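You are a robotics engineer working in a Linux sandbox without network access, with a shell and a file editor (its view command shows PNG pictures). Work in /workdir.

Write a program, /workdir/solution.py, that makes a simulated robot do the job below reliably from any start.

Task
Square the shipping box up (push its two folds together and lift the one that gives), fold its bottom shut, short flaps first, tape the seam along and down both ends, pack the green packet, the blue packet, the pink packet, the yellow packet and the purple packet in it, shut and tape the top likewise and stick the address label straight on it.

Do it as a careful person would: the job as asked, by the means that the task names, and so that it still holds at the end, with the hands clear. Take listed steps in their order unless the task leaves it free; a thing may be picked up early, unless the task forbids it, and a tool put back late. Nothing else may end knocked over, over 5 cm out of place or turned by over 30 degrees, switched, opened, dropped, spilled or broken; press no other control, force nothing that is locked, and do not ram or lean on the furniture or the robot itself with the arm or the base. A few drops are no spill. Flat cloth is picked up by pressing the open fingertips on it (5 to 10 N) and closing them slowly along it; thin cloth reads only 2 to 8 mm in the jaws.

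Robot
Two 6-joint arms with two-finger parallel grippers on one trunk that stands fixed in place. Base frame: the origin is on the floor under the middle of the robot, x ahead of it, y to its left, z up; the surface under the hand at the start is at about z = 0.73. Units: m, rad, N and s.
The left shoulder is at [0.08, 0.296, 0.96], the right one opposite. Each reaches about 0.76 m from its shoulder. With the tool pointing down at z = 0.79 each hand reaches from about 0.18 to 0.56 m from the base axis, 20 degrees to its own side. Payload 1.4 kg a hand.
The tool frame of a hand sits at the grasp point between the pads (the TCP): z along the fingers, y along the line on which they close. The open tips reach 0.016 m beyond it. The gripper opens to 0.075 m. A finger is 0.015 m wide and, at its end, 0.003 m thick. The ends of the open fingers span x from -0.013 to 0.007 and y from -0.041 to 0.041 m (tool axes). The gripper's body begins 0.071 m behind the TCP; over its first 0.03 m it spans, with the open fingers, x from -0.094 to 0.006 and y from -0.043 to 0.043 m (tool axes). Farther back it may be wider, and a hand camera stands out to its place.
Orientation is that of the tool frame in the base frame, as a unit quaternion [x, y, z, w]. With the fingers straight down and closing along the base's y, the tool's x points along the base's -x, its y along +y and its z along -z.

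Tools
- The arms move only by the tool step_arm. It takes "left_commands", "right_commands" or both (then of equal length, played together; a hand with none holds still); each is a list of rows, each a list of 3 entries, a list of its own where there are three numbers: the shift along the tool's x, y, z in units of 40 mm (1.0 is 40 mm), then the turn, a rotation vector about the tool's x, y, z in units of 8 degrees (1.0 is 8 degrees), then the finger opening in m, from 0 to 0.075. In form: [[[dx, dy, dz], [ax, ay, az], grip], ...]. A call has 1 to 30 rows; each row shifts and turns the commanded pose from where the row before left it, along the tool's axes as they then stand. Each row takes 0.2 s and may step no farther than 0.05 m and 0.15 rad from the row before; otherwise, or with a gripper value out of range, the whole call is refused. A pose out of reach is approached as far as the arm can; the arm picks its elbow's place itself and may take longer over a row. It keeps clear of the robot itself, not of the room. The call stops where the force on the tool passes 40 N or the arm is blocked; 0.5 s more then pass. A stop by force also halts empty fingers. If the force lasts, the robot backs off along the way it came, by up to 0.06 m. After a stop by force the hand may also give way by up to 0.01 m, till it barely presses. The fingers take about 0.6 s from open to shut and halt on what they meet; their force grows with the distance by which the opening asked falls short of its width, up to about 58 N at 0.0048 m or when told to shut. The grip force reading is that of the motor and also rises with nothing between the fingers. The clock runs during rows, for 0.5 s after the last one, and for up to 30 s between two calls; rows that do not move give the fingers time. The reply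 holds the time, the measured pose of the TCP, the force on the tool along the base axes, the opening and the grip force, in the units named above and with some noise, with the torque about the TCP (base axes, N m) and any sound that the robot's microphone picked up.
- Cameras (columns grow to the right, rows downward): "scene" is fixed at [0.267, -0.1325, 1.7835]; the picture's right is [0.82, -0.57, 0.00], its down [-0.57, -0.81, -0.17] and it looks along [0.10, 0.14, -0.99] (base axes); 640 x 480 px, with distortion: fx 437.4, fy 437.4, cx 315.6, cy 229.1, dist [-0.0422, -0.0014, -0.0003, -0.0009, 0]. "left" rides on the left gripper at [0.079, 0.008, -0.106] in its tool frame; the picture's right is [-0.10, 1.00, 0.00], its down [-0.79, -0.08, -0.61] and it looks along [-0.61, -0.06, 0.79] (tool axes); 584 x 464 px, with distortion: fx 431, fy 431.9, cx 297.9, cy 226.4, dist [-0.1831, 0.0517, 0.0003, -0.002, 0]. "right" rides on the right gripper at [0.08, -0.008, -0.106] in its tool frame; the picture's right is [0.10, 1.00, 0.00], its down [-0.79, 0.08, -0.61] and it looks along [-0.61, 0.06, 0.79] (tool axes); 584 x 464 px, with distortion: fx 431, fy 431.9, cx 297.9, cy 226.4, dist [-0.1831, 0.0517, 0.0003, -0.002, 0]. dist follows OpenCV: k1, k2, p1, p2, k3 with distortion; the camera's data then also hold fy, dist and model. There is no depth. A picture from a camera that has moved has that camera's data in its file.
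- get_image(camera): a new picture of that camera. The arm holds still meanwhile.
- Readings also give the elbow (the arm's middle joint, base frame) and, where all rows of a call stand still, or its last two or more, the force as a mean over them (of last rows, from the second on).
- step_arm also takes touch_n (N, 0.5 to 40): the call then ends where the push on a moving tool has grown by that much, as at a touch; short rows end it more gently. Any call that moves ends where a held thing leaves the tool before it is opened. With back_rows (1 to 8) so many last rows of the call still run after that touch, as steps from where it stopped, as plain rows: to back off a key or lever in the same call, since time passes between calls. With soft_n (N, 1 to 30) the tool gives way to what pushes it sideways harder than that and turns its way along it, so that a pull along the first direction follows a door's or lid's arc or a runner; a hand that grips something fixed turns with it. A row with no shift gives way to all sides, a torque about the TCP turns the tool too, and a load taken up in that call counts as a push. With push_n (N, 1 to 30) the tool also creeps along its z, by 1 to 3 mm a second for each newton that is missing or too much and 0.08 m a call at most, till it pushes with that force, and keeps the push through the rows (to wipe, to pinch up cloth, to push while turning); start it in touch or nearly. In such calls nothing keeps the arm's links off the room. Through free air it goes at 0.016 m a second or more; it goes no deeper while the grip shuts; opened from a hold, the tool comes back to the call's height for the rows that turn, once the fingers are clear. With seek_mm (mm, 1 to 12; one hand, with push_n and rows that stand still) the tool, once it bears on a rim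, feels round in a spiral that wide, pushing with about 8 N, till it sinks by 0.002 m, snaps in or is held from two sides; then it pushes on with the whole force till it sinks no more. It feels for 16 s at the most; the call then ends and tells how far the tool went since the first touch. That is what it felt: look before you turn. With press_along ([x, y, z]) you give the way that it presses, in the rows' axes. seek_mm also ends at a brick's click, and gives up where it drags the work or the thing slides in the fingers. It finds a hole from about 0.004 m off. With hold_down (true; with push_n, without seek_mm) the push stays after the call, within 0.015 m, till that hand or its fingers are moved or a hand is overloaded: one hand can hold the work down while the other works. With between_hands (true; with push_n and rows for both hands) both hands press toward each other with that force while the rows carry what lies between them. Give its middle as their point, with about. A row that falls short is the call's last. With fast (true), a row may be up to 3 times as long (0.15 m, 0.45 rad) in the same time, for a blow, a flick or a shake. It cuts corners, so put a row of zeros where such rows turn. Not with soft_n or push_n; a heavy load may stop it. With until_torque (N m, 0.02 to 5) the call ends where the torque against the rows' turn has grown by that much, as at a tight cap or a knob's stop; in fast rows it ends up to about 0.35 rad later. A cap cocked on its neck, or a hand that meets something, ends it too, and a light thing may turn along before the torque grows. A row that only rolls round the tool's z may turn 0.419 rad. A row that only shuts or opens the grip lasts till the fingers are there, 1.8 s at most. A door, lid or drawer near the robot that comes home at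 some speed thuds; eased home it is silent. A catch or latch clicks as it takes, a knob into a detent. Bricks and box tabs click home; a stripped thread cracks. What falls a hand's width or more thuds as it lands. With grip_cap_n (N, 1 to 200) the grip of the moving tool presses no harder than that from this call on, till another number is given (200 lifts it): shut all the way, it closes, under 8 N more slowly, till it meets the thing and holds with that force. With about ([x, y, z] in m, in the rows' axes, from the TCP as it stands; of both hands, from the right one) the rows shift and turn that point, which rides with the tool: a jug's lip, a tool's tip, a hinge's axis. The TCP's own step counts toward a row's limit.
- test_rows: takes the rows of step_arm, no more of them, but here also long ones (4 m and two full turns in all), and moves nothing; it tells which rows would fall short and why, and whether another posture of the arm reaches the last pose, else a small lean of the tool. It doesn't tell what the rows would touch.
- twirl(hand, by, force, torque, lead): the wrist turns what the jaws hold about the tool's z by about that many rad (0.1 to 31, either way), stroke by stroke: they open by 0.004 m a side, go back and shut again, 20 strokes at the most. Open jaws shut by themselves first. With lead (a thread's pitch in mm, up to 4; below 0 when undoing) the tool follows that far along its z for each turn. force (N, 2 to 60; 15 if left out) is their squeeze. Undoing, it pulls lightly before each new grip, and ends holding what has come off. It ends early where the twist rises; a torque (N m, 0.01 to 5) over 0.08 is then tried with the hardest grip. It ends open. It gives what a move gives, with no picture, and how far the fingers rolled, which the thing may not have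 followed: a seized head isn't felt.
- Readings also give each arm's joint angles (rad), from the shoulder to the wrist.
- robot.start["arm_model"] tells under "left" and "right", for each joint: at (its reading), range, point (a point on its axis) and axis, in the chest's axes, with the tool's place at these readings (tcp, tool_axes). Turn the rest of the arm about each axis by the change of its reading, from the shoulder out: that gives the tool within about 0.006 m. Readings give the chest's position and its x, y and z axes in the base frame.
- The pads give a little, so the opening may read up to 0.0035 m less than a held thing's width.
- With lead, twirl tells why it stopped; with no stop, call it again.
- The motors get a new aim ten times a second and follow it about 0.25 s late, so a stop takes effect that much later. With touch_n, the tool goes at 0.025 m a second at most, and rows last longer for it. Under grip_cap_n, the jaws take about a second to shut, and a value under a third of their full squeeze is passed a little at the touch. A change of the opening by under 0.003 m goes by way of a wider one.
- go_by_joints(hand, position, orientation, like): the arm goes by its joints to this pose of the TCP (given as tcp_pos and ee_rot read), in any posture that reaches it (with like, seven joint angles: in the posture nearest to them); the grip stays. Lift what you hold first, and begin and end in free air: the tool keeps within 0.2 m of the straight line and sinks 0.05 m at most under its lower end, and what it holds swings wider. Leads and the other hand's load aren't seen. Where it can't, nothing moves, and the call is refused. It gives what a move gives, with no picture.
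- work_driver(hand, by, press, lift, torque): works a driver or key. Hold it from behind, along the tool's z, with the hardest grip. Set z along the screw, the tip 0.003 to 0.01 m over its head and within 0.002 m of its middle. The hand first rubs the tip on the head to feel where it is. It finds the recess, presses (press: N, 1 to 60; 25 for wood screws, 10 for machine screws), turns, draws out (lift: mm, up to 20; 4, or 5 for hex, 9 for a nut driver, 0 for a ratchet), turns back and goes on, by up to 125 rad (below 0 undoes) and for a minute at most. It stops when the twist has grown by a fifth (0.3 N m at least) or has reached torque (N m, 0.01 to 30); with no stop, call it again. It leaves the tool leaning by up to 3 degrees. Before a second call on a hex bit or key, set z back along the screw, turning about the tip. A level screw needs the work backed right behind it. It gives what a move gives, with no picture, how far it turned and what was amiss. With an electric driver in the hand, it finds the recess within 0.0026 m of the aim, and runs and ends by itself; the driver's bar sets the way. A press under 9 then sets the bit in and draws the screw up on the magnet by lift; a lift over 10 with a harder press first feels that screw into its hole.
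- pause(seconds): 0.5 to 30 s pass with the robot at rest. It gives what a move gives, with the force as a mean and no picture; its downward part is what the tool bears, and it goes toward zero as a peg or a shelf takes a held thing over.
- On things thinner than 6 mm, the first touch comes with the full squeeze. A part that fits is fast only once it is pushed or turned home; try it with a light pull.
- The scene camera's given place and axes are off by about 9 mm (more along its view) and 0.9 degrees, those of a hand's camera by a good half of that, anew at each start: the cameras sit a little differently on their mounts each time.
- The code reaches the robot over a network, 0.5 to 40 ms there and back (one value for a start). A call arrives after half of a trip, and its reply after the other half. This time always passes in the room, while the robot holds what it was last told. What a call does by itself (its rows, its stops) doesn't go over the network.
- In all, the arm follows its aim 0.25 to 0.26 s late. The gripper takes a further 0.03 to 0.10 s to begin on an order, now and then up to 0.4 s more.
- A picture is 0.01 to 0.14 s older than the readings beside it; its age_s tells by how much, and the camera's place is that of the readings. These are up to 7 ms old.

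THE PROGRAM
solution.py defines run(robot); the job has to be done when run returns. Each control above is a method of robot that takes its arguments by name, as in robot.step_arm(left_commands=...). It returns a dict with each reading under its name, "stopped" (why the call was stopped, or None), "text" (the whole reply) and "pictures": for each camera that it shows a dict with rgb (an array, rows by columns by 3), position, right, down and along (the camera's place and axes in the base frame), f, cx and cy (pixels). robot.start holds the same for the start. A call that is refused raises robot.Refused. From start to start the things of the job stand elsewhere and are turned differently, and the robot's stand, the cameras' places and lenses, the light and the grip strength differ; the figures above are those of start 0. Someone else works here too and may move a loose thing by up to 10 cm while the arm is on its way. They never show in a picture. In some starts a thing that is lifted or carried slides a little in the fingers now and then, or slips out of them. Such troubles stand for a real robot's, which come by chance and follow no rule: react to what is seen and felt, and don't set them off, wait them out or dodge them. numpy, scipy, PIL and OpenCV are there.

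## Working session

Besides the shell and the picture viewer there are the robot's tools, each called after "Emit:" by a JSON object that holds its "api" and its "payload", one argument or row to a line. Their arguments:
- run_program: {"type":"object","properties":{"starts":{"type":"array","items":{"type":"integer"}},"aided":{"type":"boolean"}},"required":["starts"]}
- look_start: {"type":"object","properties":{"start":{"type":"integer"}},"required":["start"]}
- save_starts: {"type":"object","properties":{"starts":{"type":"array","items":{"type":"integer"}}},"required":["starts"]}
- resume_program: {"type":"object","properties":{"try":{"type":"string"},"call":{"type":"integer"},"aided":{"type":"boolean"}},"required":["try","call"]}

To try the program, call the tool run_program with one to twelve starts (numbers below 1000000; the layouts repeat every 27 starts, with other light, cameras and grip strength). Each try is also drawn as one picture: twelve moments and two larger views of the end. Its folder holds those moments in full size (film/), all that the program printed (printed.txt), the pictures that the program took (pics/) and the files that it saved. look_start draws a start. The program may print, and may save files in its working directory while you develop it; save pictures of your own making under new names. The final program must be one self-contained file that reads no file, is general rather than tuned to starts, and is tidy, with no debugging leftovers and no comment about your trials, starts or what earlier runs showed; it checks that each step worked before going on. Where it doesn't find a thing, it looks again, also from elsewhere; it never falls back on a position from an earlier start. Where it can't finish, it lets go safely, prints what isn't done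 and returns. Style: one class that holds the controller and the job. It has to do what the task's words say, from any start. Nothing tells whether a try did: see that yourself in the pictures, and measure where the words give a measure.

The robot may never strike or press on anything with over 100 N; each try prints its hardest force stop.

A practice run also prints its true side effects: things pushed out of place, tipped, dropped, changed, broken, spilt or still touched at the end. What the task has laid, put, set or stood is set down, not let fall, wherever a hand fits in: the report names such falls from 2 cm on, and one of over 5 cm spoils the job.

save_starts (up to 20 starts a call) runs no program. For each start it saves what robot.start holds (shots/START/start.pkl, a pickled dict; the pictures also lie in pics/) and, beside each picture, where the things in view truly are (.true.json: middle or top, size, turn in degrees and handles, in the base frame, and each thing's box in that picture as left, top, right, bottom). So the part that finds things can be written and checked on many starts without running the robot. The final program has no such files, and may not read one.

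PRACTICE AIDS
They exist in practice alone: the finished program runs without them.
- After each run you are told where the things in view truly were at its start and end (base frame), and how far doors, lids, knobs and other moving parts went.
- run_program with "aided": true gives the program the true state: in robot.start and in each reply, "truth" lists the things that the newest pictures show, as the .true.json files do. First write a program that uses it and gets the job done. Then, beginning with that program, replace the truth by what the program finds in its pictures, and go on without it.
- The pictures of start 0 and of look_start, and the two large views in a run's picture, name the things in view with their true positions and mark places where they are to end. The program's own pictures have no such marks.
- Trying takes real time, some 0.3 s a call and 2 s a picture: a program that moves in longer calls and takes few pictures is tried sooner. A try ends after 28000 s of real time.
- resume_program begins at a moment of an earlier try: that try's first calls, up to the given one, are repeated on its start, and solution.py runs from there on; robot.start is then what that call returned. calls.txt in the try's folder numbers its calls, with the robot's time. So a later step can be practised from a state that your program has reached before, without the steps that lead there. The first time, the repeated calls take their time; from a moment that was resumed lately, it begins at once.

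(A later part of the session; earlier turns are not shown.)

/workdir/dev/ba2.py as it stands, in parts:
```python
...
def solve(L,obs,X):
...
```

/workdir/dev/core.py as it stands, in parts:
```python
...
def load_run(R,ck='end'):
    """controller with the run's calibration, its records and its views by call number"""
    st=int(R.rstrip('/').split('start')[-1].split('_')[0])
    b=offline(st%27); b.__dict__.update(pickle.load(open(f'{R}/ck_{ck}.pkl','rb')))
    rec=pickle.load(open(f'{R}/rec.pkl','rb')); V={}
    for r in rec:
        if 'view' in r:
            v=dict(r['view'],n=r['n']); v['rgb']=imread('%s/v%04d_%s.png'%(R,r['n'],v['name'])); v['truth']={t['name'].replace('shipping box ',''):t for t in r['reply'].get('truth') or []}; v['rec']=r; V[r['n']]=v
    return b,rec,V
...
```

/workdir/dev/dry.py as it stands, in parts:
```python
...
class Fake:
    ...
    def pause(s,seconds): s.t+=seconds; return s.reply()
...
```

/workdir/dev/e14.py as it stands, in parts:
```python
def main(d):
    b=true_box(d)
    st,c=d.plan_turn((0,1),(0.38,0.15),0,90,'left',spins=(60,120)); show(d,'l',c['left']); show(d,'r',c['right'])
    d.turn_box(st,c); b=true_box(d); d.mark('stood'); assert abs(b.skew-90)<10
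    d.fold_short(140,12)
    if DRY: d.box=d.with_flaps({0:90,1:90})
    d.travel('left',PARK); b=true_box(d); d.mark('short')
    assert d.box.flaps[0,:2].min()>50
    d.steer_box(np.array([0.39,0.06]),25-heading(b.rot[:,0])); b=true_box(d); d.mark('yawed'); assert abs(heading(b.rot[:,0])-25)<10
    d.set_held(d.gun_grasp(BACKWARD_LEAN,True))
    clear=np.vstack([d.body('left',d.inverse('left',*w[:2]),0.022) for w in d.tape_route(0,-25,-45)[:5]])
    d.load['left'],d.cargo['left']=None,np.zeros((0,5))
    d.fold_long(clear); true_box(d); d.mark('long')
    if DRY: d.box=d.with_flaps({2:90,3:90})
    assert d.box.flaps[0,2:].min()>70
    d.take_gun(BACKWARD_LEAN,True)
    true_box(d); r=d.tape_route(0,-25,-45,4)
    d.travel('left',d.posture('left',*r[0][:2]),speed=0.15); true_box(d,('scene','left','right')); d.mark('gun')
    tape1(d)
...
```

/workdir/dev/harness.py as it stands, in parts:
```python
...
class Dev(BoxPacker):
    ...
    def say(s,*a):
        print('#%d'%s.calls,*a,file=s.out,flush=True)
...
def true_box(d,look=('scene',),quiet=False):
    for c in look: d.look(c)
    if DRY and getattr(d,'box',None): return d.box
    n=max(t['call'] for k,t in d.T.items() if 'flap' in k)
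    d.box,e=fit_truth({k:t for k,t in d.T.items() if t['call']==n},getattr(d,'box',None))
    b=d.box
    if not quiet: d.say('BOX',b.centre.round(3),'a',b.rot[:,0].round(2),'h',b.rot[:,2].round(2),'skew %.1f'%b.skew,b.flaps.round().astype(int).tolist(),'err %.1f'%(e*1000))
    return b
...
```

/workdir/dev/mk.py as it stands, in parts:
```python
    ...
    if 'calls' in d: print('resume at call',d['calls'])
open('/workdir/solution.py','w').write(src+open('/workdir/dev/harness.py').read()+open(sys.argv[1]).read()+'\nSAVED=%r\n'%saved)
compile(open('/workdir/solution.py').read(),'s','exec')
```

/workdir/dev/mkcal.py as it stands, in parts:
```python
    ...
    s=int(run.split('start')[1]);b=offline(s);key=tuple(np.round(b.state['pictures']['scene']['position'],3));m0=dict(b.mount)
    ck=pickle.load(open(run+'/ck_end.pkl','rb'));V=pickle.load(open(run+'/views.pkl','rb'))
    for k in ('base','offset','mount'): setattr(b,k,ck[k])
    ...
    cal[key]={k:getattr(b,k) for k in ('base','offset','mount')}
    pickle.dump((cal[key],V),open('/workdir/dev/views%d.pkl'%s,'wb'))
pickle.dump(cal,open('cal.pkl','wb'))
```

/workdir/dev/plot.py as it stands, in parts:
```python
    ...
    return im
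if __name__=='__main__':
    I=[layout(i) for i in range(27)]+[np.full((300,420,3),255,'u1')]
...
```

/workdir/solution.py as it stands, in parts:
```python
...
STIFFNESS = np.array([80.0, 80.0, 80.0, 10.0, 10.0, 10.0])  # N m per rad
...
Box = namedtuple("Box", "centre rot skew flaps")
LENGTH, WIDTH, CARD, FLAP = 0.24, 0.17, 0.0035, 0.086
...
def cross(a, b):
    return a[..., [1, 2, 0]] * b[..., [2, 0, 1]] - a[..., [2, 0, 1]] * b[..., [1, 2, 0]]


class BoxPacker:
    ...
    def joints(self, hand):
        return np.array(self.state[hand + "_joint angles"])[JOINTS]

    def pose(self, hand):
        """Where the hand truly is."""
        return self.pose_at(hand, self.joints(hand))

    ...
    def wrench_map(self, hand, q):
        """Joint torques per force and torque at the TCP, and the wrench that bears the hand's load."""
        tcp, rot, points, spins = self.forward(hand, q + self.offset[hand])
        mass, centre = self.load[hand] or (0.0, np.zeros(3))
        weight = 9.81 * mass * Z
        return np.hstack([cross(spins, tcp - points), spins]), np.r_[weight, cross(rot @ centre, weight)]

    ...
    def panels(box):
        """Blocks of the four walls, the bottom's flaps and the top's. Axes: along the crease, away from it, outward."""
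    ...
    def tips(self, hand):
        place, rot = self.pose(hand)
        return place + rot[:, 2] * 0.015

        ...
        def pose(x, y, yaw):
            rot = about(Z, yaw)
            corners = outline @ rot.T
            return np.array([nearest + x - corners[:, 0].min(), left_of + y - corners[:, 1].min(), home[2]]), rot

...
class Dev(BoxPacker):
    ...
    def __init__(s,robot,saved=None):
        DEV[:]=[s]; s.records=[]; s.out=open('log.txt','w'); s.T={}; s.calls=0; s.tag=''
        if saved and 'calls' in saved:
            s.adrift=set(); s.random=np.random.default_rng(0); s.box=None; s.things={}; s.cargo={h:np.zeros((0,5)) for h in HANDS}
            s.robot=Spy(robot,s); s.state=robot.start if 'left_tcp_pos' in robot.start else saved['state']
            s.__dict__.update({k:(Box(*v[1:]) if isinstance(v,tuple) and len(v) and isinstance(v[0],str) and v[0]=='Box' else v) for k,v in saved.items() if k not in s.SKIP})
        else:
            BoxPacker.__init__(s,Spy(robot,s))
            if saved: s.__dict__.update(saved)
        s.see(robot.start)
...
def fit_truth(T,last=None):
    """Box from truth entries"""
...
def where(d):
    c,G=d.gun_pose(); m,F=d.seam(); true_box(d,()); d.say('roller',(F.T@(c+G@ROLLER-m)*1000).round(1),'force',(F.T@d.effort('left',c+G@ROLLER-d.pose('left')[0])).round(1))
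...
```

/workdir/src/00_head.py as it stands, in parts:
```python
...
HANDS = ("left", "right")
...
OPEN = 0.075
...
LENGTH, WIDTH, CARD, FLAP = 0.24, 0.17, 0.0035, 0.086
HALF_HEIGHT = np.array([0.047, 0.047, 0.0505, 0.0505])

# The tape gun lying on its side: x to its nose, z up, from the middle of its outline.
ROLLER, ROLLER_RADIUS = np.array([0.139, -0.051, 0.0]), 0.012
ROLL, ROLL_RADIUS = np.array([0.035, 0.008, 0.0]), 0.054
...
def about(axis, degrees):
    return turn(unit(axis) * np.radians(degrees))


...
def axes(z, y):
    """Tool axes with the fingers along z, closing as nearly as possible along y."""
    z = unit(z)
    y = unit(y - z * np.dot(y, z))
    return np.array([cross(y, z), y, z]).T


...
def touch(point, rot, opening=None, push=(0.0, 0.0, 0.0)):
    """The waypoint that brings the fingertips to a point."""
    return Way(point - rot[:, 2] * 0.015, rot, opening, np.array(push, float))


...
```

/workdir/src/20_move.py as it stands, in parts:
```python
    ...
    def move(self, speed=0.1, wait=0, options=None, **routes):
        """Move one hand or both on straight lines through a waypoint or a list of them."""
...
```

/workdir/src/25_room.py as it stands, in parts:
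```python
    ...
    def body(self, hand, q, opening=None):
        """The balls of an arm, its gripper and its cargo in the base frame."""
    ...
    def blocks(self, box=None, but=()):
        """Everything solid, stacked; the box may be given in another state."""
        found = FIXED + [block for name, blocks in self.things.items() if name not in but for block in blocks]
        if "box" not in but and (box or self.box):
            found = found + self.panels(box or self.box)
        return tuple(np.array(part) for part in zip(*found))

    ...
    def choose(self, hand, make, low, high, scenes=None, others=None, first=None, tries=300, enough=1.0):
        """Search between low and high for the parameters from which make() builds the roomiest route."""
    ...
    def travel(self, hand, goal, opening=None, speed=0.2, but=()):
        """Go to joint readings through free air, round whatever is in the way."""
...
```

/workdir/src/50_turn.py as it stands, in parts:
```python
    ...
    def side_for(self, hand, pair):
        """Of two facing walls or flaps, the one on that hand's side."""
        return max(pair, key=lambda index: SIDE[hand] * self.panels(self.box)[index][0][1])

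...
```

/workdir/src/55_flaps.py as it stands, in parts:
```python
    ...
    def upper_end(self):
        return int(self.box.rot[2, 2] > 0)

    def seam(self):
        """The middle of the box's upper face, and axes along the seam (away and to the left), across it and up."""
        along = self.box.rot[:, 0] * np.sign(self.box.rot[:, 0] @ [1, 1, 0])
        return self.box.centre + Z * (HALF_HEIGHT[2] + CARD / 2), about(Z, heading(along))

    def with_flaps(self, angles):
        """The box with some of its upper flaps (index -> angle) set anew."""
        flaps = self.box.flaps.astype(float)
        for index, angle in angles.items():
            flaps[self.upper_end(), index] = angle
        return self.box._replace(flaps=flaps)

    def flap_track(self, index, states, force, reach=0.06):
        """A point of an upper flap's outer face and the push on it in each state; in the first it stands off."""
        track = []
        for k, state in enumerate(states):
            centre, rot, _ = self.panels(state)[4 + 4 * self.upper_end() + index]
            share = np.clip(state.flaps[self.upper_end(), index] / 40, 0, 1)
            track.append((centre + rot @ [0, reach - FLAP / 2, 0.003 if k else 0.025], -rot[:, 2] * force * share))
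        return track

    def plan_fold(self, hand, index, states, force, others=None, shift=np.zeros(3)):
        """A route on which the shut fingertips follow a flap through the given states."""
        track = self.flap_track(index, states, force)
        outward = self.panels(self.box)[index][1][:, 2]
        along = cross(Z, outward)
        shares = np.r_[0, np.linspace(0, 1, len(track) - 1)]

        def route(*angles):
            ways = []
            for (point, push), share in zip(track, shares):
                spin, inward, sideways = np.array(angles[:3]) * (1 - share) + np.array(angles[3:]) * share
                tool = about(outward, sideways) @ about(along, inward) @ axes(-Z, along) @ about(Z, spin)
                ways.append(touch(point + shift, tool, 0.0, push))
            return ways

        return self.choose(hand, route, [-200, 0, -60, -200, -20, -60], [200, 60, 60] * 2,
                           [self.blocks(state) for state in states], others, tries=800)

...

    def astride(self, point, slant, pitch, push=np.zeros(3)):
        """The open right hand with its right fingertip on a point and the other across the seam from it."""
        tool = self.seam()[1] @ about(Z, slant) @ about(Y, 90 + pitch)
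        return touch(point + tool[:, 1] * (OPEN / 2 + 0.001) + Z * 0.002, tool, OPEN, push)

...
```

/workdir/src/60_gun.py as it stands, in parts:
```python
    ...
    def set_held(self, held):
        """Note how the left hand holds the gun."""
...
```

```bash
cd /workdir && python3 - <<'E'
s=open('src/55_flaps.py').read()
i=s.index('    def astride(')
s=s[:i]+'''    def astride(self, point, slant, pitch, push=np.zeros(3), opening=OPEN):
        """The right hand with its right fingertip on a point and the other toward the far side of the seam."""
        tool = self.seam()[1] @ about(Z, slant) @ about(Y, 90 + pitch)
        return touch(point + tool[:, 1] * opening / 2, tool, opening, push)

    def fold_long(self, clear_of):
        """Fold both long flaps at once and leave the right hand's fingers spread on the two, clear of the given balls."""
        own = {hand: self.side_for(hand, (2, 3)) for hand in HANDS}
        states = [self.with_flaps({2: angle, 3: angle}) for angle in (0, 0, 22, 45, 68, 90, 90)]
        track, along = self.flap_track(own["right"], states, 7), self.seam()[1][:, 0]
        shares = np.array([0, 0, 0.25, 0.5, 0.75, 1, 1])

        def route(shift, slant, pitch, first_slant, first_pitch):
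            return [self.astride(point + along * shift, np.interp(share, [0, 1], [first_slant, slant]),
                                 np.interp(share, [0, 1], [first_pitch, pitch]), push, opening)
                    for (point, push), share, opening in zip(track, shares, [0.0] * 6 + [OPEN])]

        right = self.choose("right", route, [0.0, 30, 42, 30, 20], [0.1, 52, 80, 90, 60], [self.blocks(state) for state in states],
                            [None] * 6 + [clear_of], tries=500)
        left = self.plan_fold("left", own["left"], states, 7, [self.body("right", q, way.opening) for q, way in zip(right.path, right.route)],
                              along * right.values[0])
        self.say("long", left.score, left.values, right.score, right.values)
        self.travel("right", right.path[0], 0.0)
        self.travel("left", left.path[0], 0.0)
        for part in (slice(1, 4), slice(4, 6)):
            self.move(0.06, left=left.route[part], right=right.route[part]); true_box(self, ())
        shut, spread = right.route[-2:]
        self.move(0.06, wait=5, right=[shut._replace(place=shut.place + (spread.place - shut.place) * share, opening=OPEN * share)
                                       for share in (0.25, 0.5, 0.75, 1.0)]); true_box(self, ())
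        off = left.route[-1]._replace(push=np.zeros(3))
        self.move(0.06, left=[off, off._replace(place=off.place - off.rot[:, 2] * 0.02 + Z * 0.01)], right=spread._replace(push=2 * spread.push))
        true_box(self, ())
'''
open('src/55_flaps.py','w').write(s)
s=open('dev/e14.py').read()
a=s.index("    st,c=d.plan_turn"); b=s.index("    d.set_held(d.gun_grasp")
open('dev/e15.py','w').write(s[:a]+s[b:])
E
python3 dev/mk.py dev/e15.py runs/037_start9/ck_yawed.pkl && time python3 dev/dry.py 9 resume && grep -v '|' /tmp/dry/log.txt | cut -c1-200 | grep -v roller | tail -20
```

```text
resume at call 58
dry: 82 s, 107 calls
#59 long 1.3543797649852802 [ 31.0284  40.7614  24.3565 196.7274  58.9132  43.0637] 1.0582310621914495 [ 0.0853 48.7563 42.8718 39.8699 39.5642]
#66 MARK long
#76 MARK gun
#92 MARK far
#92 hold 1.50 [-0.03 41.   61.  ]
#98 MARK down
#107 MARK end
real	0m5.256s
user	0m5.143s
sys	0m0.143s
```

```bash
cd /workdir && python3 - <<'E'
s=open('src/55_flaps.py').read()
s=s.replace('''        def route(*angles):
            ways = []
            for (point, push), share in zip(track, shares):
                spin, inward, sideways = np.array(angles[:3]) * (1 - share) + np.array(angles[3:]) * share
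                tool = about(outward, sideways) @ about(along, inward) @ axes(-Z, along) @ about(Z, spin)
''','''        def route(spin, twist, *leans):
            ways = []
            for (point, push), share in zip(track, shares):
                inward, sideways = np.array(leans[:2]) * (1 - share) + np.array(leans[2:]) * share
                tool = about(outward, sideways) @ about(along, inward) @ axes(-Z, along) @ about(Z, spin + twist * share)
''').replace("[-200, 0, -60, -200, -20, -60], [200, 60, 60] * 2,","[-200, -40, 0, -60, -20, -60], [200, 40, 60, 60, 60, 60],")
open('src/55_flaps.py','w').write(s)
E
python3 dev/mk.py dev/e15.py runs/037_start9/ck_yawed.pkl && time python3 dev/dry.py 9 resume && grep -v '|' /tmp/dry/log.txt | cut -c1-200 | grep -v roller | tail -20
```

```text
resume at call 58
dry: 79 s, 109 calls
#59 long 1.1637282051615638 [-166.1654   17.4981   37.1301   -6.7518   58.5876   43.2731] 1.0582310621914495 [ 0.0853 48.7563 42.8718 39.8699 39.5642]
#66 MARK long
#78 MARK gun
#94 MARK far
#94 hold 1.50 [-0.03 41.   61.  ]
#100 MARK down
#109 MARK end
real	0m7.534s
user	0m7.539s
sys	0m0.081s
```

Emit:
{"api": "resume_program", "payload": {
  "try": "runs/037_start9",
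  "call": 58,
  "aided": true
}}

```text
start 9: the program ran to its end; ended at 152 s after 8 calls; force stops 0; side effects: parcel back bottom is still touched; parcel front bottom is still touched; picture: runs/038_start9/film.png
truly, at the start (base frame, m): shipping box middle [0.415, 0.185, 0.732], turned -90.0 degrees; green packet middle [0.61, 0.27, 0.746], turned -87.0 degrees; shipping box inside top [0.37, 0.185, 0.818], turned -90.0 degrees; blue packet middle [0.61, 0.15, 0.745], turned -92.0 degrees; pink packet middle [0.654, 0.033, 0.742], turned -7.0 degrees; yellow packet middle [0.651, -0.132, 0.744], turned -78.0 degrees; purple packet middle [0.391, -0.2, 0.742], turned 75.0 degrees; address label middle [0.48, -0.2, 0.805], turned -90.0 degrees; shipping box back bottom flap middle [0.321, 0.015, 0.742], turned to 0.0 degrees (shut 90.0, open 0.0); shipping box back wall middle [0.415, 0.015, 0.742], turned to 178.0 degrees (shut 90.0, open 0.0); shipping box left bottom flap middle [0.325, 0.22, 0.739], turned to 0.0 degrees (shut 90.0, open 0.0); shipping box back top flap middle [0.509, 0.015, 0.742], turned to 0.0 degrees (shut 90.0, open 0.0); label feeder middle [0.506, -0.2, 0.767], turned -90.0 degrees; shipping box front bottom flap middle [0.321, 0.185, 0.732], turned to 0.0 degrees (shut 90.0, open 0.0); shipping box left wall middle [0.415, 0.22, 0.739], turned to 2.0 degrees (shut 90.0, open 0.0); shipping box left top flap middle [0.505, 0.22, 0.739], turned to 0.0 degrees (shut 90.0, open 0.0)
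truly, at the end (base frame, m): shipping box middle [0.327, 0.261, 0.866], turned -174.0 degrees; green packet middle [0.61, 0.27, 0.746], turned -87.0 degrees; shipping box inside top [0.336, 0.175, 0.911], turned -174.0 degrees; blue packet middle [0.61, 0.15, 0.745], turned -92.0 degrees; pink packet middle [0.654, 0.033, 0.742], turned -7.0 degrees; yellow packet middle [0.651, -0.132, 0.744], turned -78.0 degrees; purple packet middle [0.391, -0.2, 0.742], turned 75.0 degrees; address label middle [0.48, -0.2, 0.805], turned -90.0 degrees; shipping box left bottom flap middle [0.414, 0.183, 0.914], turned to 89.5 degrees (shut 90.0, open 0.0); shipping box back wall middle [0.344, 0.088, 0.866], turned to 90.6 degrees (shut 90.0, open 0.0); shipping box left wall middle [0.457, 0.188, 0.866], turned to 89.4 degrees (shut 90.0, open 0.0); shipping box back top flap middle [0.344, 0.087, 0.773], turned to -1.2 degrees (shut 90.0, open 0.0); shipping box back bottom flap middle [0.344, 0.09, 0.96], turned to 2.6 degrees (shut 90.0, open 0.0); shipping box front bottom flap middle [0.331, 0.225, 0.94], turned to 57.3 degrees (shut 90.0, open 0.0); shipping box left top flap middle [0.457, 0.188, 0.776], turned to -0.0 degrees (shut 90.0, open 0.0); shipping box right bottom flap middle [0.257, 0.165, 0.912], turned to 91.3 degrees (shut 90.0, open 0.0)
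truly, parts that move: shipping box back bottom flap turns from 90 (shut) to 0 (open) degrees: 0 at the start, -1.7 to 15 on the way, 2.6 at the end; shipping box back wall turns from 90 (shut) to 0 (open) degrees: 178 at the start, 83.2 to 178 on the way, 90.6 at the end; shipping box left bottom flap turns from 90 (shut) to 0 (open) degrees: 0 at the start, 0 to 147.1 on the way, 89.5 at the end; shipping box back top flap turns from 90 (shut) to 0 (open) degrees: 0 at the start, -2.7 to 1.2 on the way, -1.2 at the end; shipping box front bottom flap turns from 90 (shut) to 0 (open) degrees: 0 at the start, -1.3 to 90.5 on the way, 57.3 at the end; shipping box left wall turns from 90 (shut) to 0 (open) degrees: 2 at the start, 2 to 96.9 on the way, 89.4 at the end; shipping box left top flap turns from 90 (shut) to 0 (open) degrees: 0 at the start, 0 to 0 on the way, -0 at the end; shipping box right wall turns from 90 (shut) to 0 (open) degrees: 91.8 at the start, 89.4 to 96.8 on the way, 89.4 at the end
Traceback (most recent call last):
  File "solution.py", line 1102, in run
    try: main(d)
         ~~~~^^^
  File "solution.py", line 1189, in main
    assert d.box.flaps[0,2:].min()>70
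           ^^^^^^^^^^^^^^^^^^^^^^^^^^
AssertionError
```

```bash
cd /workdir && cat runs/038_start9/log.txt | cut -c1-260 | head -30; ls runs/038_start9 runs/038_start9/film
```

```text
#59 BOX [0.39  0.06  0.866] a [ 0.9   0.43 -0.  ] h [-0. -0. -1.] skew 90.5 [[89, 91, -1, -1], [0, 0, 0, 1]] err 0.5
#59 long 1.199954211992336 [-166.1654   17.4981   37.1301   -6.7518   58.5876   43.2731] 1.044764651106332 [ 0.0853 48.7563 42.8718 39.8699 39.5642]
#60 139.9 |r [ 0.51  -0.015  0.986] e[-0.7 -0.6 -0.2] 0.0d F[ 0.1  0.2 -0.3] g0.1/46  
#61 143.3 |l [0.411 0.208 0.99 ] e[-1.8  3.4  1.1] 1.3d F[ 0.2 -0.3 -0.1] g0.0/43  
#62 145.4 |l [0.441 0.157 0.965] e[-2.7  8.5 -6.8] 2.6d F[ 2.4 -6.1 -4.2] g0.0/42 |r [0.496 0.024 0.963] e[ 12.5 -20.3  -8.7] 4.7d F[-3.1  8.2 -4.9] g0.1/46  
#62 BOX [0.388 0.063 0.866] a [0.89 0.45 0.  ] h [ 0. -0. -1.] skew 88.6 [[89, 91, 46, 15], [0, 0, 0, -1]] err 0.8
#63 147.2 |l [0.45  0.137 0.921] e[-3.6  4.1 -6.1] 1.8d F[ 0.5 -0.9 -6.1] g0.0/42 |r [0.475 0.044 0.907] e[ -1.4 -17.6 -23.4] 5.2d F[-0.6  2.  -5.4] g0.1/46  
#63 BOX [0.365 0.101 0.866] a [ 0.9   0.43 -0.  ] h [ 0.   -0.01 -1.  ] skew 87.8 [[101, 92, 90, 13], [0, 0, 0, -3]] err 0.8
#64 149.5 |r [0.43  0.042 0.884] e[-10.2 -30.  -45.9] 10.0d F[-0.6  2.  -2.2] g74.5/0  
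#64 BOX [0.337 0.168 0.866] a [0.99 0.13 0.  ] h [ 0.   -0.01 -1.  ] skew 92.1 [[118, 91, 78, 7], [0, 0, 0, -2]] err 0.6
#65 151.7 |l [0.454 0.15  0.951] e[ 0.9 -2.3  7.8] 1.3d F[ 0.1  0.6 -0.5] g0.0/42 |r [0.4   0.029 0.86 ] e[-39.7 -43.1 -69.7] 17.1d F[-0.   0.8 -3.7] g74.6/0  
#65 BOX [0.336 0.174 0.866] a [0.99 0.11 0.  ] h [ 0. -0. -1.] skew 89.4 [[90, 91, 57, 3], [0, 0, 0, -1]] err 0.6
#66 BOX [0.336 0.174 0.866] a [0.99 0.11 0.  ] h [ 0. -0. -1.] skew 89.4 [[90, 91, 57, 3], [0, 0, 0, -1]] err 0.6
#66 MARK long
#66 Traceback (most recent call last):
  File "solution.py", line 1102, in run
    try: main(d)
         ~~~~^^^
  File "solution.py", line 1189, in main
    assert d.box.flaps[0,2:].min()>70
           ^^^^^^^^^^^^^^^^^^^^^^^^^^
AssertionError

#66 MARK end
runs/038_start9:
calls.txt
ck_end.pkl
ck_long.pkl
film
film.png
log.txt
pics
printed.txt
rec.pkl
solution.py
v0059_scene.png
v0066_scene.png

runs/038_start9/film:
00_65s.png
01_74s.png
02_86s.png
03_94s.png
04_99s.png
05_116s.png
06_134s.png
07_135s.png
08_135s.png
09_143s.png
10_152s.png
11_152s.png
```

View /workdir/runs/038_start9/film.png

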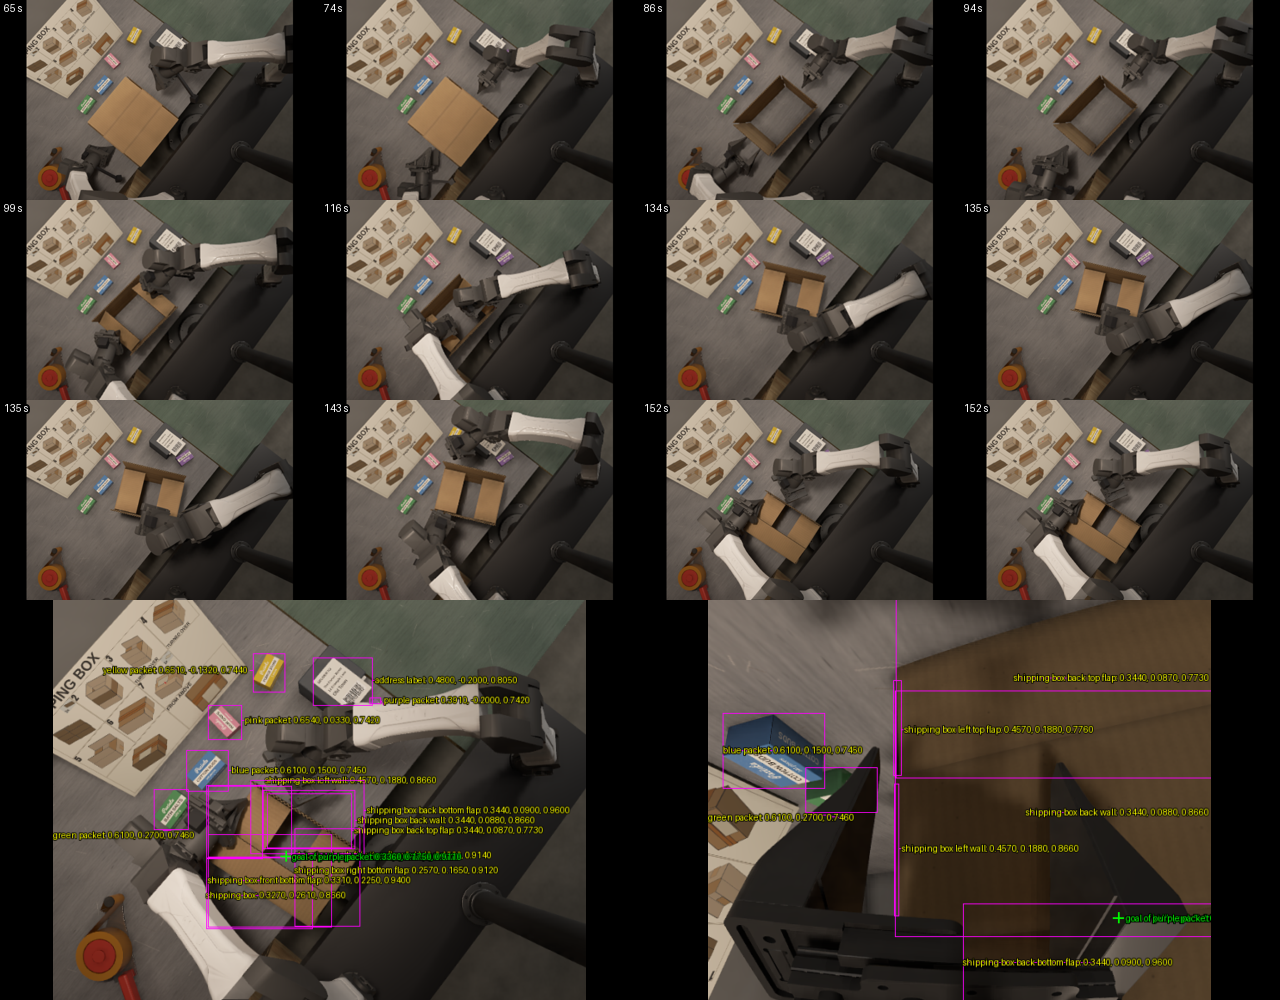

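```bash
cd /workdir && cat dev/core.py && cat > /tmp/w.py <<'E'
import sys,pickle,re; sys.path.insert(0,'/workdir/dev')
import numpy as np
src=open('/workdir/solution.py').read(); G={}; exec(compile(src,'s','exec'),G); globals().update({k:v for k,v in G.items() if not k.startswith('__')})
def load(run):
    d=Dev.__new__(Dev); ck=pickle.load(open(run+'/ck_end.pkl','rb')); d.__dict__.update({k:(Box(*v[1:]) if isinstance(v,tuple) and len(v) and isinstance(v[0],str) and v[0]=='Box' else v) for k,v in ck.items()})
    return d,pickle.load(open(run+'/rec.pkl','rb'))
if __name__=='__main__':
  for run,calls,pair in (('runs/036_start9',range(40,52),(0,1)),('runs/037_start9',(45,46,47,48),(0,1)),('runs/037_start9',(61,62,63),(2,3)),('runs/038_start9',(62,63),(2,3))):
    d,rec=load(run)
    for r in rec:
        if r['n'] not in calls or 'left_tcp_pos' not in r['reply']: continue
        d.state=r['reply']; d.aim=r['aim']; d.lead=r['lead']; d.goal=r['goal']
        T={t['name'].replace('shipping box ',''):t for t in r['reply']['truth']}
        d.box,_=fit_truth(T,d.box)
        for h in HANDS:
            q=d.joints(h); jac,ld=d.wrench_map(h,q); tq=STIFFNESS*(d.aim[h]-q-0.7*d.lead[h]); W=np.linalg.solve(jac,tq)
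            i=d.side_for(h,pair); c,R,hf=d.panels(d.box)[4+i]; piv=c-R[:,1]*FLAP/2; p,Rt=d.pose(h)
            ax=np.cross(R[:,2],R[:,1]); M=(W[3:]+np.cross(p-piv,W[:3]))@ax
            B=d.body(h,q,r['more']['grip'][h] if 'more' in r else 0); loc=(B[:,:3]-piv)@R; m=(loc[:,1]<FLAP+0.004)&(loc[:,1]>0); k=np.argmin(np.where(m,loc[:,2],9))
            if np.linalg.norm(W[:3])>2: print(run[5:8],r['n'],h[0],'flap %.0f'%d.box.flaps[0,i],'M %.2f'%M,'F(along,away,out)',(W[:3]@R).round(1),'tip',((d.tips(h)-piv)@R*1000).round(0),'nearest',(loc[k]*1000).round(0))
E
python3 /tmp/w.py
```

```text
import glob,sys,pickle,json,types
import numpy as np
np.set_printoptions(precision=4,suppress=True,linewidth=200)
exec(compile(''.join(open(f).read() for f in sorted(glob.glob('/workdir/src/*.py'))),'solution','exec'))
def offline(i=0):
    s=pickle.load(open(f'/workdir/shots/{i}/start.pkl','rb'))
    return BoxPacker(types.SimpleNamespace(start=s))
def truth(i):
    T={}
    for c in ['scene','left','right']:
        for t in json.load(open(f'/workdir/shots/{i}/pics/000_{c}.true.json'))['things']: T[t['name'].replace('shipping box ','')]=t
    return T
def imread(f): return cv2.imread(f)[:,:,::-1].copy()
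def imwrite(f,a): cv2.imwrite(f,np.ascontiguousarray(a[:,:,::-1]) if a.ndim==3 else a)
def draw(b,view,img,pts,col=(0,255,0),s=1,closed=False,n=10):
    pts=np.array(pts,float)
    if closed: pts=np.vstack([pts,pts[:1]])
    for a,c in zip(pts,pts[1:]):
        px=b.project(view,a+(c-a)*np.linspace(0,1,n)[:,None])
        for u,v in zip(px,px[1:]):
            if u[0]>-90 and v[0]>-90: cv2.line(img,tuple(np.round(((u+.5)*s-.5)*16).astype(int)),tuple(np.round(((v+.5)*s-.5)*16).astype(int)),col,1,cv2.LINE_AA,4)
def ortho(b,view,z,x0=0.15,x1=0.8,y0=-0.3,y1=0.6,res=0.001):
    xs=np.arange(x1,x0,-res);ys=np.arange(y1,y0,-res)
    px=b.project(view,np.stack([*np.meshgrid(xs,ys,indexing='ij'),np.full((len(xs),len(ys)),z)],-1)).astype('f')
    return cv2.remap(view['rgb'],px[...,0],px[...,1],cv2.INTER_CUBIC)
def load_run(R,ck='end'):
    """controller with the run's calibration, its records and its views by call number"""
    st=int(R.rstrip('/').split('start')[-1].split('_')[0])
    b=offline(st%27); b.__dict__.update(pickle.load(open(f'{R}/ck_{ck}.pkl','rb')))
    rec=pickle.load(open(f'{R}/rec.pkl','rb')); V={}
    for r in rec:
        if 'view' in r:
            v=dict(r['view'],n=r['n']); v['rgb']=imread('%s/v%04d_%s.png'%(R,r['n'],v['name'])); v['truth']={t['name'].replace('shipping box ',''):t for t in r['reply'].get('truth') or []}; v['rec']=r; V[r['n']]=v
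    return b,rec,V
def plane_view(b,view,o,u,v,ur,vr,res=0.0005,grid=0.02,gain=1.0):
    us=np.arange(ur[0],ur[1],res); vs=np.arange(vr[1],vr[0],-res)
    px=b.project(view,o+us[None,:,None]*u+vs[:,None,None]*v).astype('f')
    im=cv2.remap(view['rgb'],px[...,0],px[...,1],cv2.INTER_CUBIC)
    if gain!=1: im=(255*(im/255.)**(1/gain)).astype('u1')
    if grid:
        ov=im.copy()
        for g in np.arange(np.ceil(ur[0]/grid),ur[1]/grid)*grid:
            x=int(round((g-ur[0])/res)); cv2.line(ov,(x,0),(x,len(im)),(0,255,255)); cv2.putText(im,'%d'%round(g*1000),(x+1,10),0,0.33,(255,255,0))
        for g in np.arange(np.ceil(vr[0]/grid),vr[1]/grid)*grid:
            y=int(round((vr[1]-g)/res)); cv2.line(ov,(0,y),(im.shape[1],y),(0,255,255)); cv2.putText(im,'%d'%round(g*1000),(1,y-1),0,0.33,(255,255,0))
        im=cv2.addWeighted(im,0.75,ov,0.25,0)
    return im
def kabsch(A,B):
    a,b=A.mean(0),B.mean(0); U,_,Vt=np.linalg.svd((B-b).T@(A-a)); R=U@np.diag([1,1,np.linalg.det(U@Vt)])@Vt; return R,b-R@a
036 40 l flap 0 M -0.36 F(along,away,out) [ 1.7 -1.  -6.7] tip [ -5. -45.   3.] nearest [50. 87. 34.]
036 40 r flap 1 M -0.59 F(along,away,out) [-4.4 -1.1 -8.3] tip [ -7. -54.   2.] nearest [13. 25. 36.]
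036 41 l flap 0 M -0.46 F(along,away,out) [ 5.2 -0.4  1.9] tip [ -3. -48.  31.] nearest [25. 89. 68.]
036 41 r flap 1 M -0.24 F(along,away,out) [2.2 0.7 0.2] tip [-11. -42.  27.] nearest [-25.  11.  46.]
036 43 l flap 0 M -0.08 F(along,away,out) [1.5 1.2 1.4] tip [ 1. 59. 25.] nearest [-2. 64. 23.]
036 43 r flap 1 M -0.21 F(along,away,out) [ 2.4  0.7 -0.2] tip [-11. -42.  27.] nearest [-26.  11.  46.]
036 44 l flap 0 M -0.12 F(along,away,out) [2.  1.6 2. ] tip [ 1. 59. 25.] nearest [-2. 63. 23.]
036 44 r flap 1 M 0.92 F(along,away,out) [-2.7  1.7 -1.8] tip [-10.  60.  28.] nearest [-17.  70.  25.]
036 45 l flap 37 M 0.73 F(along,away,out) [ 3.6  0.9 -5.5] tip [ 1. 59.  2.] nearest [-1. 62.  3.]
036 45 r flap 37 M 1.65 F(along,away,out) [-3.5  4.5 -6.9] tip [-13.  56.   2.] nearest [-9. 61.  4.]
036 46 l flap 84 M 0.62 F(along,away,out) [ 2.4  2.9 -6.5] tip [ 0. 60.  6.] nearest [ 2. 56.  7.]
036 46 r flap 80 M 1.26 F(along,away,out) [-1.9  5.6 -3.7] tip [-10.  58.   4.] nearest [-12.  57.   9.]
036 47 l flap 125 M 0.42 F(along,away,out) [ 2.5  0.4 -1.4] tip [-1. 64.  8.] nearest [ 1. 60.  7.]
036 47 r flap 115 M -0.13 F(along,away,out) [ 1.1  0.2 -5. ] tip [-7. 62.  7.] nearest [-8. 59. 11.]
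036 48 l flap 125 M 0.31 F(along,away,out) [ 1.8  0.4 -2. ] tip [-0. 63.  8.] nearest [ 1. 60.  7.]
036 48 r flap 115 M -0.11 F(along,away,out) [ 1.1  0.2 -5. ] tip [-7. 63.  7.] nearest [-8. 59. 11.]
036 49 l flap 75 M 0.01 F(along,away,out) [2.  0.3 0.6] tip [-5. 53. 30.] nearest [-5. 51. 31.]
036 49 r flap 68 M -1.18 F(along,away,out) [ 4.9 -3.4 -0.1] tip [-3. 53. 21.] nearest [-3. 54. 25.]
036 51 r flap 68 M 2.06 F(along,away,out) [-1.8  6.9  3. ] tip [ 84. 144.  64.] nearest [114.   8. 128.]
037 45 l flap 45 M 0.64 F(along,away,out) [ 1.2  0.5 -6.8] tip [-1. 59.  2.] nearest [-2. 59.  3.]
037 45 r flap 43 M 1.20 F(along,away,out) [-2.2  2.6 -7.4] tip [-1. 57.  1.] nearest [ 2. 61.  4.]
037 46 l flap 104 M 0.49 F(along,away,out) [ 1.7  1.7 -2.3] tip [-2. 58.  7.] nearest [ 2. 54.  7.]
037 46 r flap 101 M 0.19 F(along,away,out) [ 0.5  0.8 -4.5] tip [ 2. 57.  6.] nearest [-0. 55. 10.]
037 47 l flap 147 M 0.27 F(along,away,out) [ 2.1 -0.4 -2.1] tip [-4. 60.  7.] nearest [-3. 56.  5.]
037 47 r flap 147 M 0.72 F(along,away,out) [-1.6  1.7 -1.2] tip [ 4. 58.  6.] nearest [ 4. 53.  8.]
037 48 l flap 147 M 0.23 F(along,away,out) [ 0.7 -0.2 -2.4] tip [-4. 61.  8.] nearest [-3. 57.  5.]
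037 48 r flap 151 M 0.39 F(along,away,out) [-0.6  1.3 -2.1] tip [ 6. 58.  7.] nearest [ 6. 54.  8.]
037 61 l flap 33 M 0.64 F(along,away,out) [ 0.4  0.  -8.2] tip [73. 57.  2.] nearest [70. 60.  3.]
037 61 r flap 18 M 0.73 F(along,away,out) [-6.3  0.1 -6.9] tip [-46.  68. -26.] nearest [-24.  88. -53.]
037 62 l flap 90 M 0.82 F(along,away,out) [ 0.6  1.3 -5.8] tip [70. 78.  6.] nearest [70. 78.  8.]
037 62 r flap 13 M 0.66 F(along,away,out) [-13.3   4.4  -3. ] tip [-46.  56. -24.] nearest [-23.  74. -52.]
037 63 l flap 90 M 0.64 F(along,away,out) [-1.9  1.5 -5.7] tip [71. 83.  5.] nearest [70. 83.  7.]
037 63 r flap 12 M 0.74 F(along,away,out) [-5.6 -9.  -7.8] tip [-50.  24. -28.] nearest [-31.  42. -59.]
038 62 l flap 46 M 0.79 F(along,away,out) [ 1.2  3.  -7.7] tip [85. 53.  1.] nearest [90. 54.  3.]
038 62 r flap 15 M 0.58 F(along,away,out) [-1.6 -1.6 -9.7] tip [-89.  36.   0.] nearest [-94.  50.  -1.]
038 63 l flap 90 M 0.56 F(along,away,out) [ 0.2  1.5 -7. ] tip [ 84. 103.  -2.] nearest [99. 88.  8.]
038 63 r flap 13 M 0.25 F(along,away,out) [-1.9 -3.1 -3.2] tip [-84. -22.  -0.] nearest [-88.   5.  -0.]
```

```bash
cd /workdir && python3 - <<'E'
s=open('src/55_flaps.py').read()
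i=s.index('    def flap_track(')
s=s[:i]+'''    def fold_tracks(self, pair, onward):
        """States of the box as two facing flaps fold, and for each hand the point of its flap and the push on it.

        The right hand's flap goes first while the left hand props the box from low on its own; then that one follows.
        """
        steps = [(0, 0, 0.035), (0, 0, 0.035), (18, 7, 0.035), (45, 6, 0.035), (45, 8, REACH), (45, 22, REACH), (47, 45, REACH)]
        steps += [(angle, angle, REACH) for angle in onward]
        own = {hand: self.side_for(hand, pair) for hand in HANDS}
        states = [self.with_flaps({own["right"]: right, own["left"]: left}) for right, left, _ in steps]
        tracks = {hand: [] for hand in HANDS}
        for k, (state, (right, left, low)) in enumerate(zip(states, steps)):
            for hand, angle, reach in (("right", right, REACH), ("left", left, low)):
                centre, rot, half = self.panels(state)[4 + 4 * self.upper_end() + own[hand]]
                force = np.interp(angle, *CREASE) * 2 * half[0] / reach
                tracks[hand].append((centre + rot @ [0, reach - FLAP / 2, 0.003 if k else 0.025], rot @ [0, 0.15, -1] * force))
        return states, tracks

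    def plan_fold(self, hand, pair, states, track, others=None):
        """A route on which the shut fingertips follow a track on their flap."""
        outward = self.panels(self.box)[self.side_for(hand, pair)][1][:, 2]
        along = cross(Z, outward)
        angles = np.array([state.flaps[self.upper_end(), self.side_for(hand, pair)] for state in states])

        def route(spin, twist, *leans):
            ways = []
            for (point, push), share in zip(track, angles / angles[-1]):
                inward, sideways = np.array(leans[:2]) * (1 - share) + np.array(leans[2:]) * share
                tool = about(outward, sideways) @ about(along, inward) @ axes(-Z, along) @ about(Z, spin + twist * share)
                ways.append(touch(point, tool, 0.0, push))
            return ways

        return self.choose(hand, route, [-200, -40, 0, -60, -20, -60], [200, 40, 60, 60, 60, 60],
                           [self.blocks(state) for state in states], others, tries=800)

    def fold_short(self, deepest=140, hold=8):
        """Fold both short flaps and hold them overbent till they stay."""
        states, tracks = self.fold_tracks((0, 1), (72, 98, 120, deepest))
        right = self.plan_fold("right", (0, 1), states, tracks["right"])
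        left = self.plan_fold("left", (0, 1), states, tracks["left"], [self.body("right", q, 0.0) for q in right.path])
        self.say("short", left.score, left.values, right.score, right.values)
        self.travel("left", left.path[0], 0.0)
        self.travel("right", right.path[0], 0.0)
        for part in (slice(1, 4), slice(4, 7), slice(7, None)):
            self.move(0.07, left=left.route[part], right=right.route[part]); true_box(self, ())
        self.state = self.robot.pause(seconds=hold); true_box(self, ())
        self.move(0.1, **{hand: [way._replace(push=np.zeros(3)) for way in choice.route[-2:5:-1]]
                          for hand, choice in (("left", left), ("right", right))}); true_box(self, ())

    def astride(self, point, slant, pitch, push=np.zeros(3), opening=OPEN):
        """The right hand with its right fingertip on a point and the other toward the far side of the seam."""
        tool = self.seam()[1] @ about(Z, slant) @ about(Y, 90 + pitch)
        return touch(point + tool[:, 1] * opening / 2, tool, opening, push)

    def fold_long(self, clear_of):
        """Fold both long flaps and leave the right hand's fingers spread on the two, clear of the given balls."""
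        states, tracks = self.fold_tracks((2, 3), (68, 90, 90))
        along = self.seam()[1][:, 0]
        shares = [state.flaps[self.upper_end(), self.side_for("right", (2, 3))] / 90 for state in states]
        openings = [0.0] * (len(states) - 1) + [OPEN]

        def route(shift, slant, pitch, first_slant, first_pitch):
            return [self.astride(point + along * shift, np.interp(share, [0, 1], [first_slant, slant]),
                                 np.interp(share, [0, 1], [first_pitch, pitch]), push, opening)
                    for (point, push), share, opening in zip(tracks["right"], shares, openings)]

        right = self.choose("right", route, [0.0, 30, 42, 30, 20], [0.1, 52, 80, 90, 60], [self.blocks(state) for state in states],
                            [None] * (len(states) - 1) + [clear_of], tries=500)
        left = self.plan_fold("left", (2, 3), states, [(point + along * right.values[0], push) for point, push in tracks["left"]],
                              [self.body("right", q, opening) for q, opening in zip(right.path, openings)])
        self.say("long", left.score, left.values, right.score, right.values)
        self.travel("right", right.path[0], 0.0)
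        self.travel("left", left.path[0], 0.0)
        for part in (slice(1, 4), slice(4, 7), slice(7, 9)):
            self.move(0.06, left=left.route[part], right=right.route[part]); true_box(self, ())
        shut, spread = right.route[-2:]
        self.move(0.06, wait=5, right=[shut._replace(place=shut.place + (spread.place - shut.place) * share, opening=OPEN * share)
                                       for share in (0.25, 0.5, 0.75, 1.0)]); true_box(self, ())
        off = left.route[-1]._replace(push=np.zeros(3))
        self.move(0.06, left=[off, off._replace(place=off.place - off.rot[:, 2] * 0.02 + Z * 0.01)], right=spread._replace(push=-12 * Z))
        true_box(self, ())
'''
open('src/55_flaps.py','w').write(s)
s=open('src/00_head.py').read()
s=s.replace('''HALF_HEIGHT = np.array([0.047, 0.047, 0.0505, 0.0505])
''','''HALF_HEIGHT = np.array([0.047, 0.047, 0.0505, 0.0505])
REACH = 0.066  # how far from its crease a flap is pushed
CREASE = ([0, 16, 60, 100, 150], [0, 1.8, 2.0, 1.6, 1.1])  # a flap's angle, and its moment in N m per m of crease
''')
open('src/00_head.py','w').write(s)
E
python3 dev/mk.py dev/e15.py runs/037_start9/ck_yawed.pkl && time python3 dev/dry.py 9 resume && grep -v '|' /tmp/dry/log.txt | cut -c1-200 | grep -v roller | tail -20
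```

```text
resume at call 58
dry: 75 s, 108 calls
#59 long 1.0290149019456674 [65.4055 34.9754 52.2251 28.7284 57.1813 12.3848] 1.0744100807790495 [ 0.0956 49.9717 48.6539 63.8505 20.6043]
#67 MARK long
#77 MARK gun
#93 MARK far
#93 hold 1.50 [-0.03 41.   61.  ]
#99 MARK down
#108 MARK end
real	0m6.732s
user	0m6.730s
sys	0m0.089s
```

Emit:
{"api": "resume_program", "payload": {
  "try": "runs/037_start9",
  "call": 58,
  "aided": true
}}

```text
start 9: the program ran to its end; ended at 155 s after 9 calls; force stops 0; side effects: parcel left bottom is still touched; parcel front bottom is still touched; picture: runs/039_start9/film.png
truly, at the start (base frame, m): shipping box middle [0.415, 0.185, 0.732], turned -90.0 degrees; green packet middle [0.61, 0.27, 0.746], turned -87.0 degrees; shipping box inside top [0.37, 0.185, 0.818], turned -90.0 degrees; blue packet middle [0.61, 0.15, 0.745], turned -92.0 degrees; pink packet middle [0.654, 0.033, 0.742], turned -7.0 degrees; yellow packet middle [0.651, -0.132, 0.744], turned -78.0 degrees; purple packet middle [0.391, -0.2, 0.742], turned 75.0 degrees; address label middle [0.48, -0.2, 0.805], turned -90.0 degrees; shipping box back bottom flap middle [0.321, 0.015, 0.742], turned to 0.0 degrees (shut 90.0, open 0.0); shipping box back wall middle [0.415, 0.015, 0.742], turned to 178.0 degrees (shut 90.0, open 0.0); shipping box left bottom flap middle [0.325, 0.22, 0.739], turned to 0.0 degrees (shut 90.0, open 0.0); shipping box back top flap middle [0.509, 0.015, 0.742], turned to 0.0 degrees (shut 90.0, open 0.0); label feeder middle [0.506, -0.2, 0.767], turned -90.0 degrees; shipping box front bottom flap middle [0.321, 0.185, 0.732], turned to 0.0 degrees (shut 90.0, open 0.0); shipping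 box left wall middle [0.415, 0.22, 0.739], turned to 2.0 degrees (shut 90.0, open 0.0); shipping box left top flap middle [0.505, 0.22, 0.739], turned to 0.0 degrees (shut 90.0, open 0.0)
truly, at the end (base frame, m): shipping box middle [0.39, 0.114, 0.866], turned -175.0 degrees; green packet middle [0.61, 0.27, 0.746], turned -87.0 degrees; blue packet middle [0.61, 0.15, 0.745], turned -92.0 degrees; pink packet middle [0.654, 0.033, 0.742], turned -7.0 degrees; yellow packet middle [0.651, -0.132, 0.744], turned -78.0 degrees; purple packet middle [0.391, -0.2, 0.742], turned 75.0 degrees; address label middle [0.48, -0.2, 0.805], turned -90.0 degrees; shipping box left bottom flap middle [0.489, 0.035, 0.886], turned to 129.4 degrees (shut 90.0, open 0.0); shipping box front bottom flap middle [0.39, 0.116, 0.96], turned to -3.4 degrees (shut 90.0, open 0.0); shipping box left wall middle [0.522, 0.039, 0.866], turned to 91.6 degrees (shut 90.0, open 0.0); shipping box back bottom flap middle [0.409, -0.033, 0.951], turned to 37.5 degrees (shut 90.0, open 0.0); shipping box right bottom flap middle [0.322, 0.021, 0.913], turned to 90.9 degrees (shut 90.0, open 0.0); shipping box back wall middle [0.411, -0.059, 0.866], turned to 88.4 degrees (shut 90.0, open 0.0); shipping box right wall middle [0.28, 0.016, 0.866], turned to 91.6 degrees (shut 90.0, open 0.0); label feeder middle [0.506, -0.2, 0.767], turned -90.0 degrees; parcel leaflet middle [0.804, 0.1, 0.863], turned -90.0 degrees
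truly, parts that move: shipping box back bottom flap turns from 90 (shut) to 0 (open) degrees: 0 at the start, -1.4 to 61.7 on the way, 37.5 at the end; shipping box back wall turns from 90 (shut) to 0 (open) degrees: 178 at the start, 88.4 to 178 on the way, 88.4 at the end; shipping box left bottom flap turns from 90 (shut) to 0 (open) degrees: 0 at the start, 0 to 129.5 on the way, 129.4 at the end; shipping box back top flap turns from 90 (shut) to 0 (open) degrees: 0 at the start, 0 to 7.4 on the way, 1.2 at the end; shipping box front bottom flap turns from 90 (shut) to 0 (open) degrees: 0 at the start, -6.5 to 10.4 on the way, -3.4 at the end; shipping box left wall turns from 90 (shut) to 0 (open) degrees: 2 at the start, 2 to 91.6 on the way, 91.6 at the end; shipping box left top flap turns from 90 (shut) to 0 (open) degrees: 0 at the start, 0 to 0 on the way, 0 at the end; shipping box right bottom flap turns from 90 (shut) to 0 (open) degrees: 91.4 at the start, 90.9 to 91.4 on the way, 90.9 at the end
Traceback (most recent call last):
  File "solution.py", line 1111, in run
    try: main(d)
         ~~~~^^^
  File "solution.py", line 1198, in main
    assert d.box.flaps[0,2:].min()>70
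           ^^^^^^^^^^^^^^^^^^^^^^^^^^
AssertionError
```

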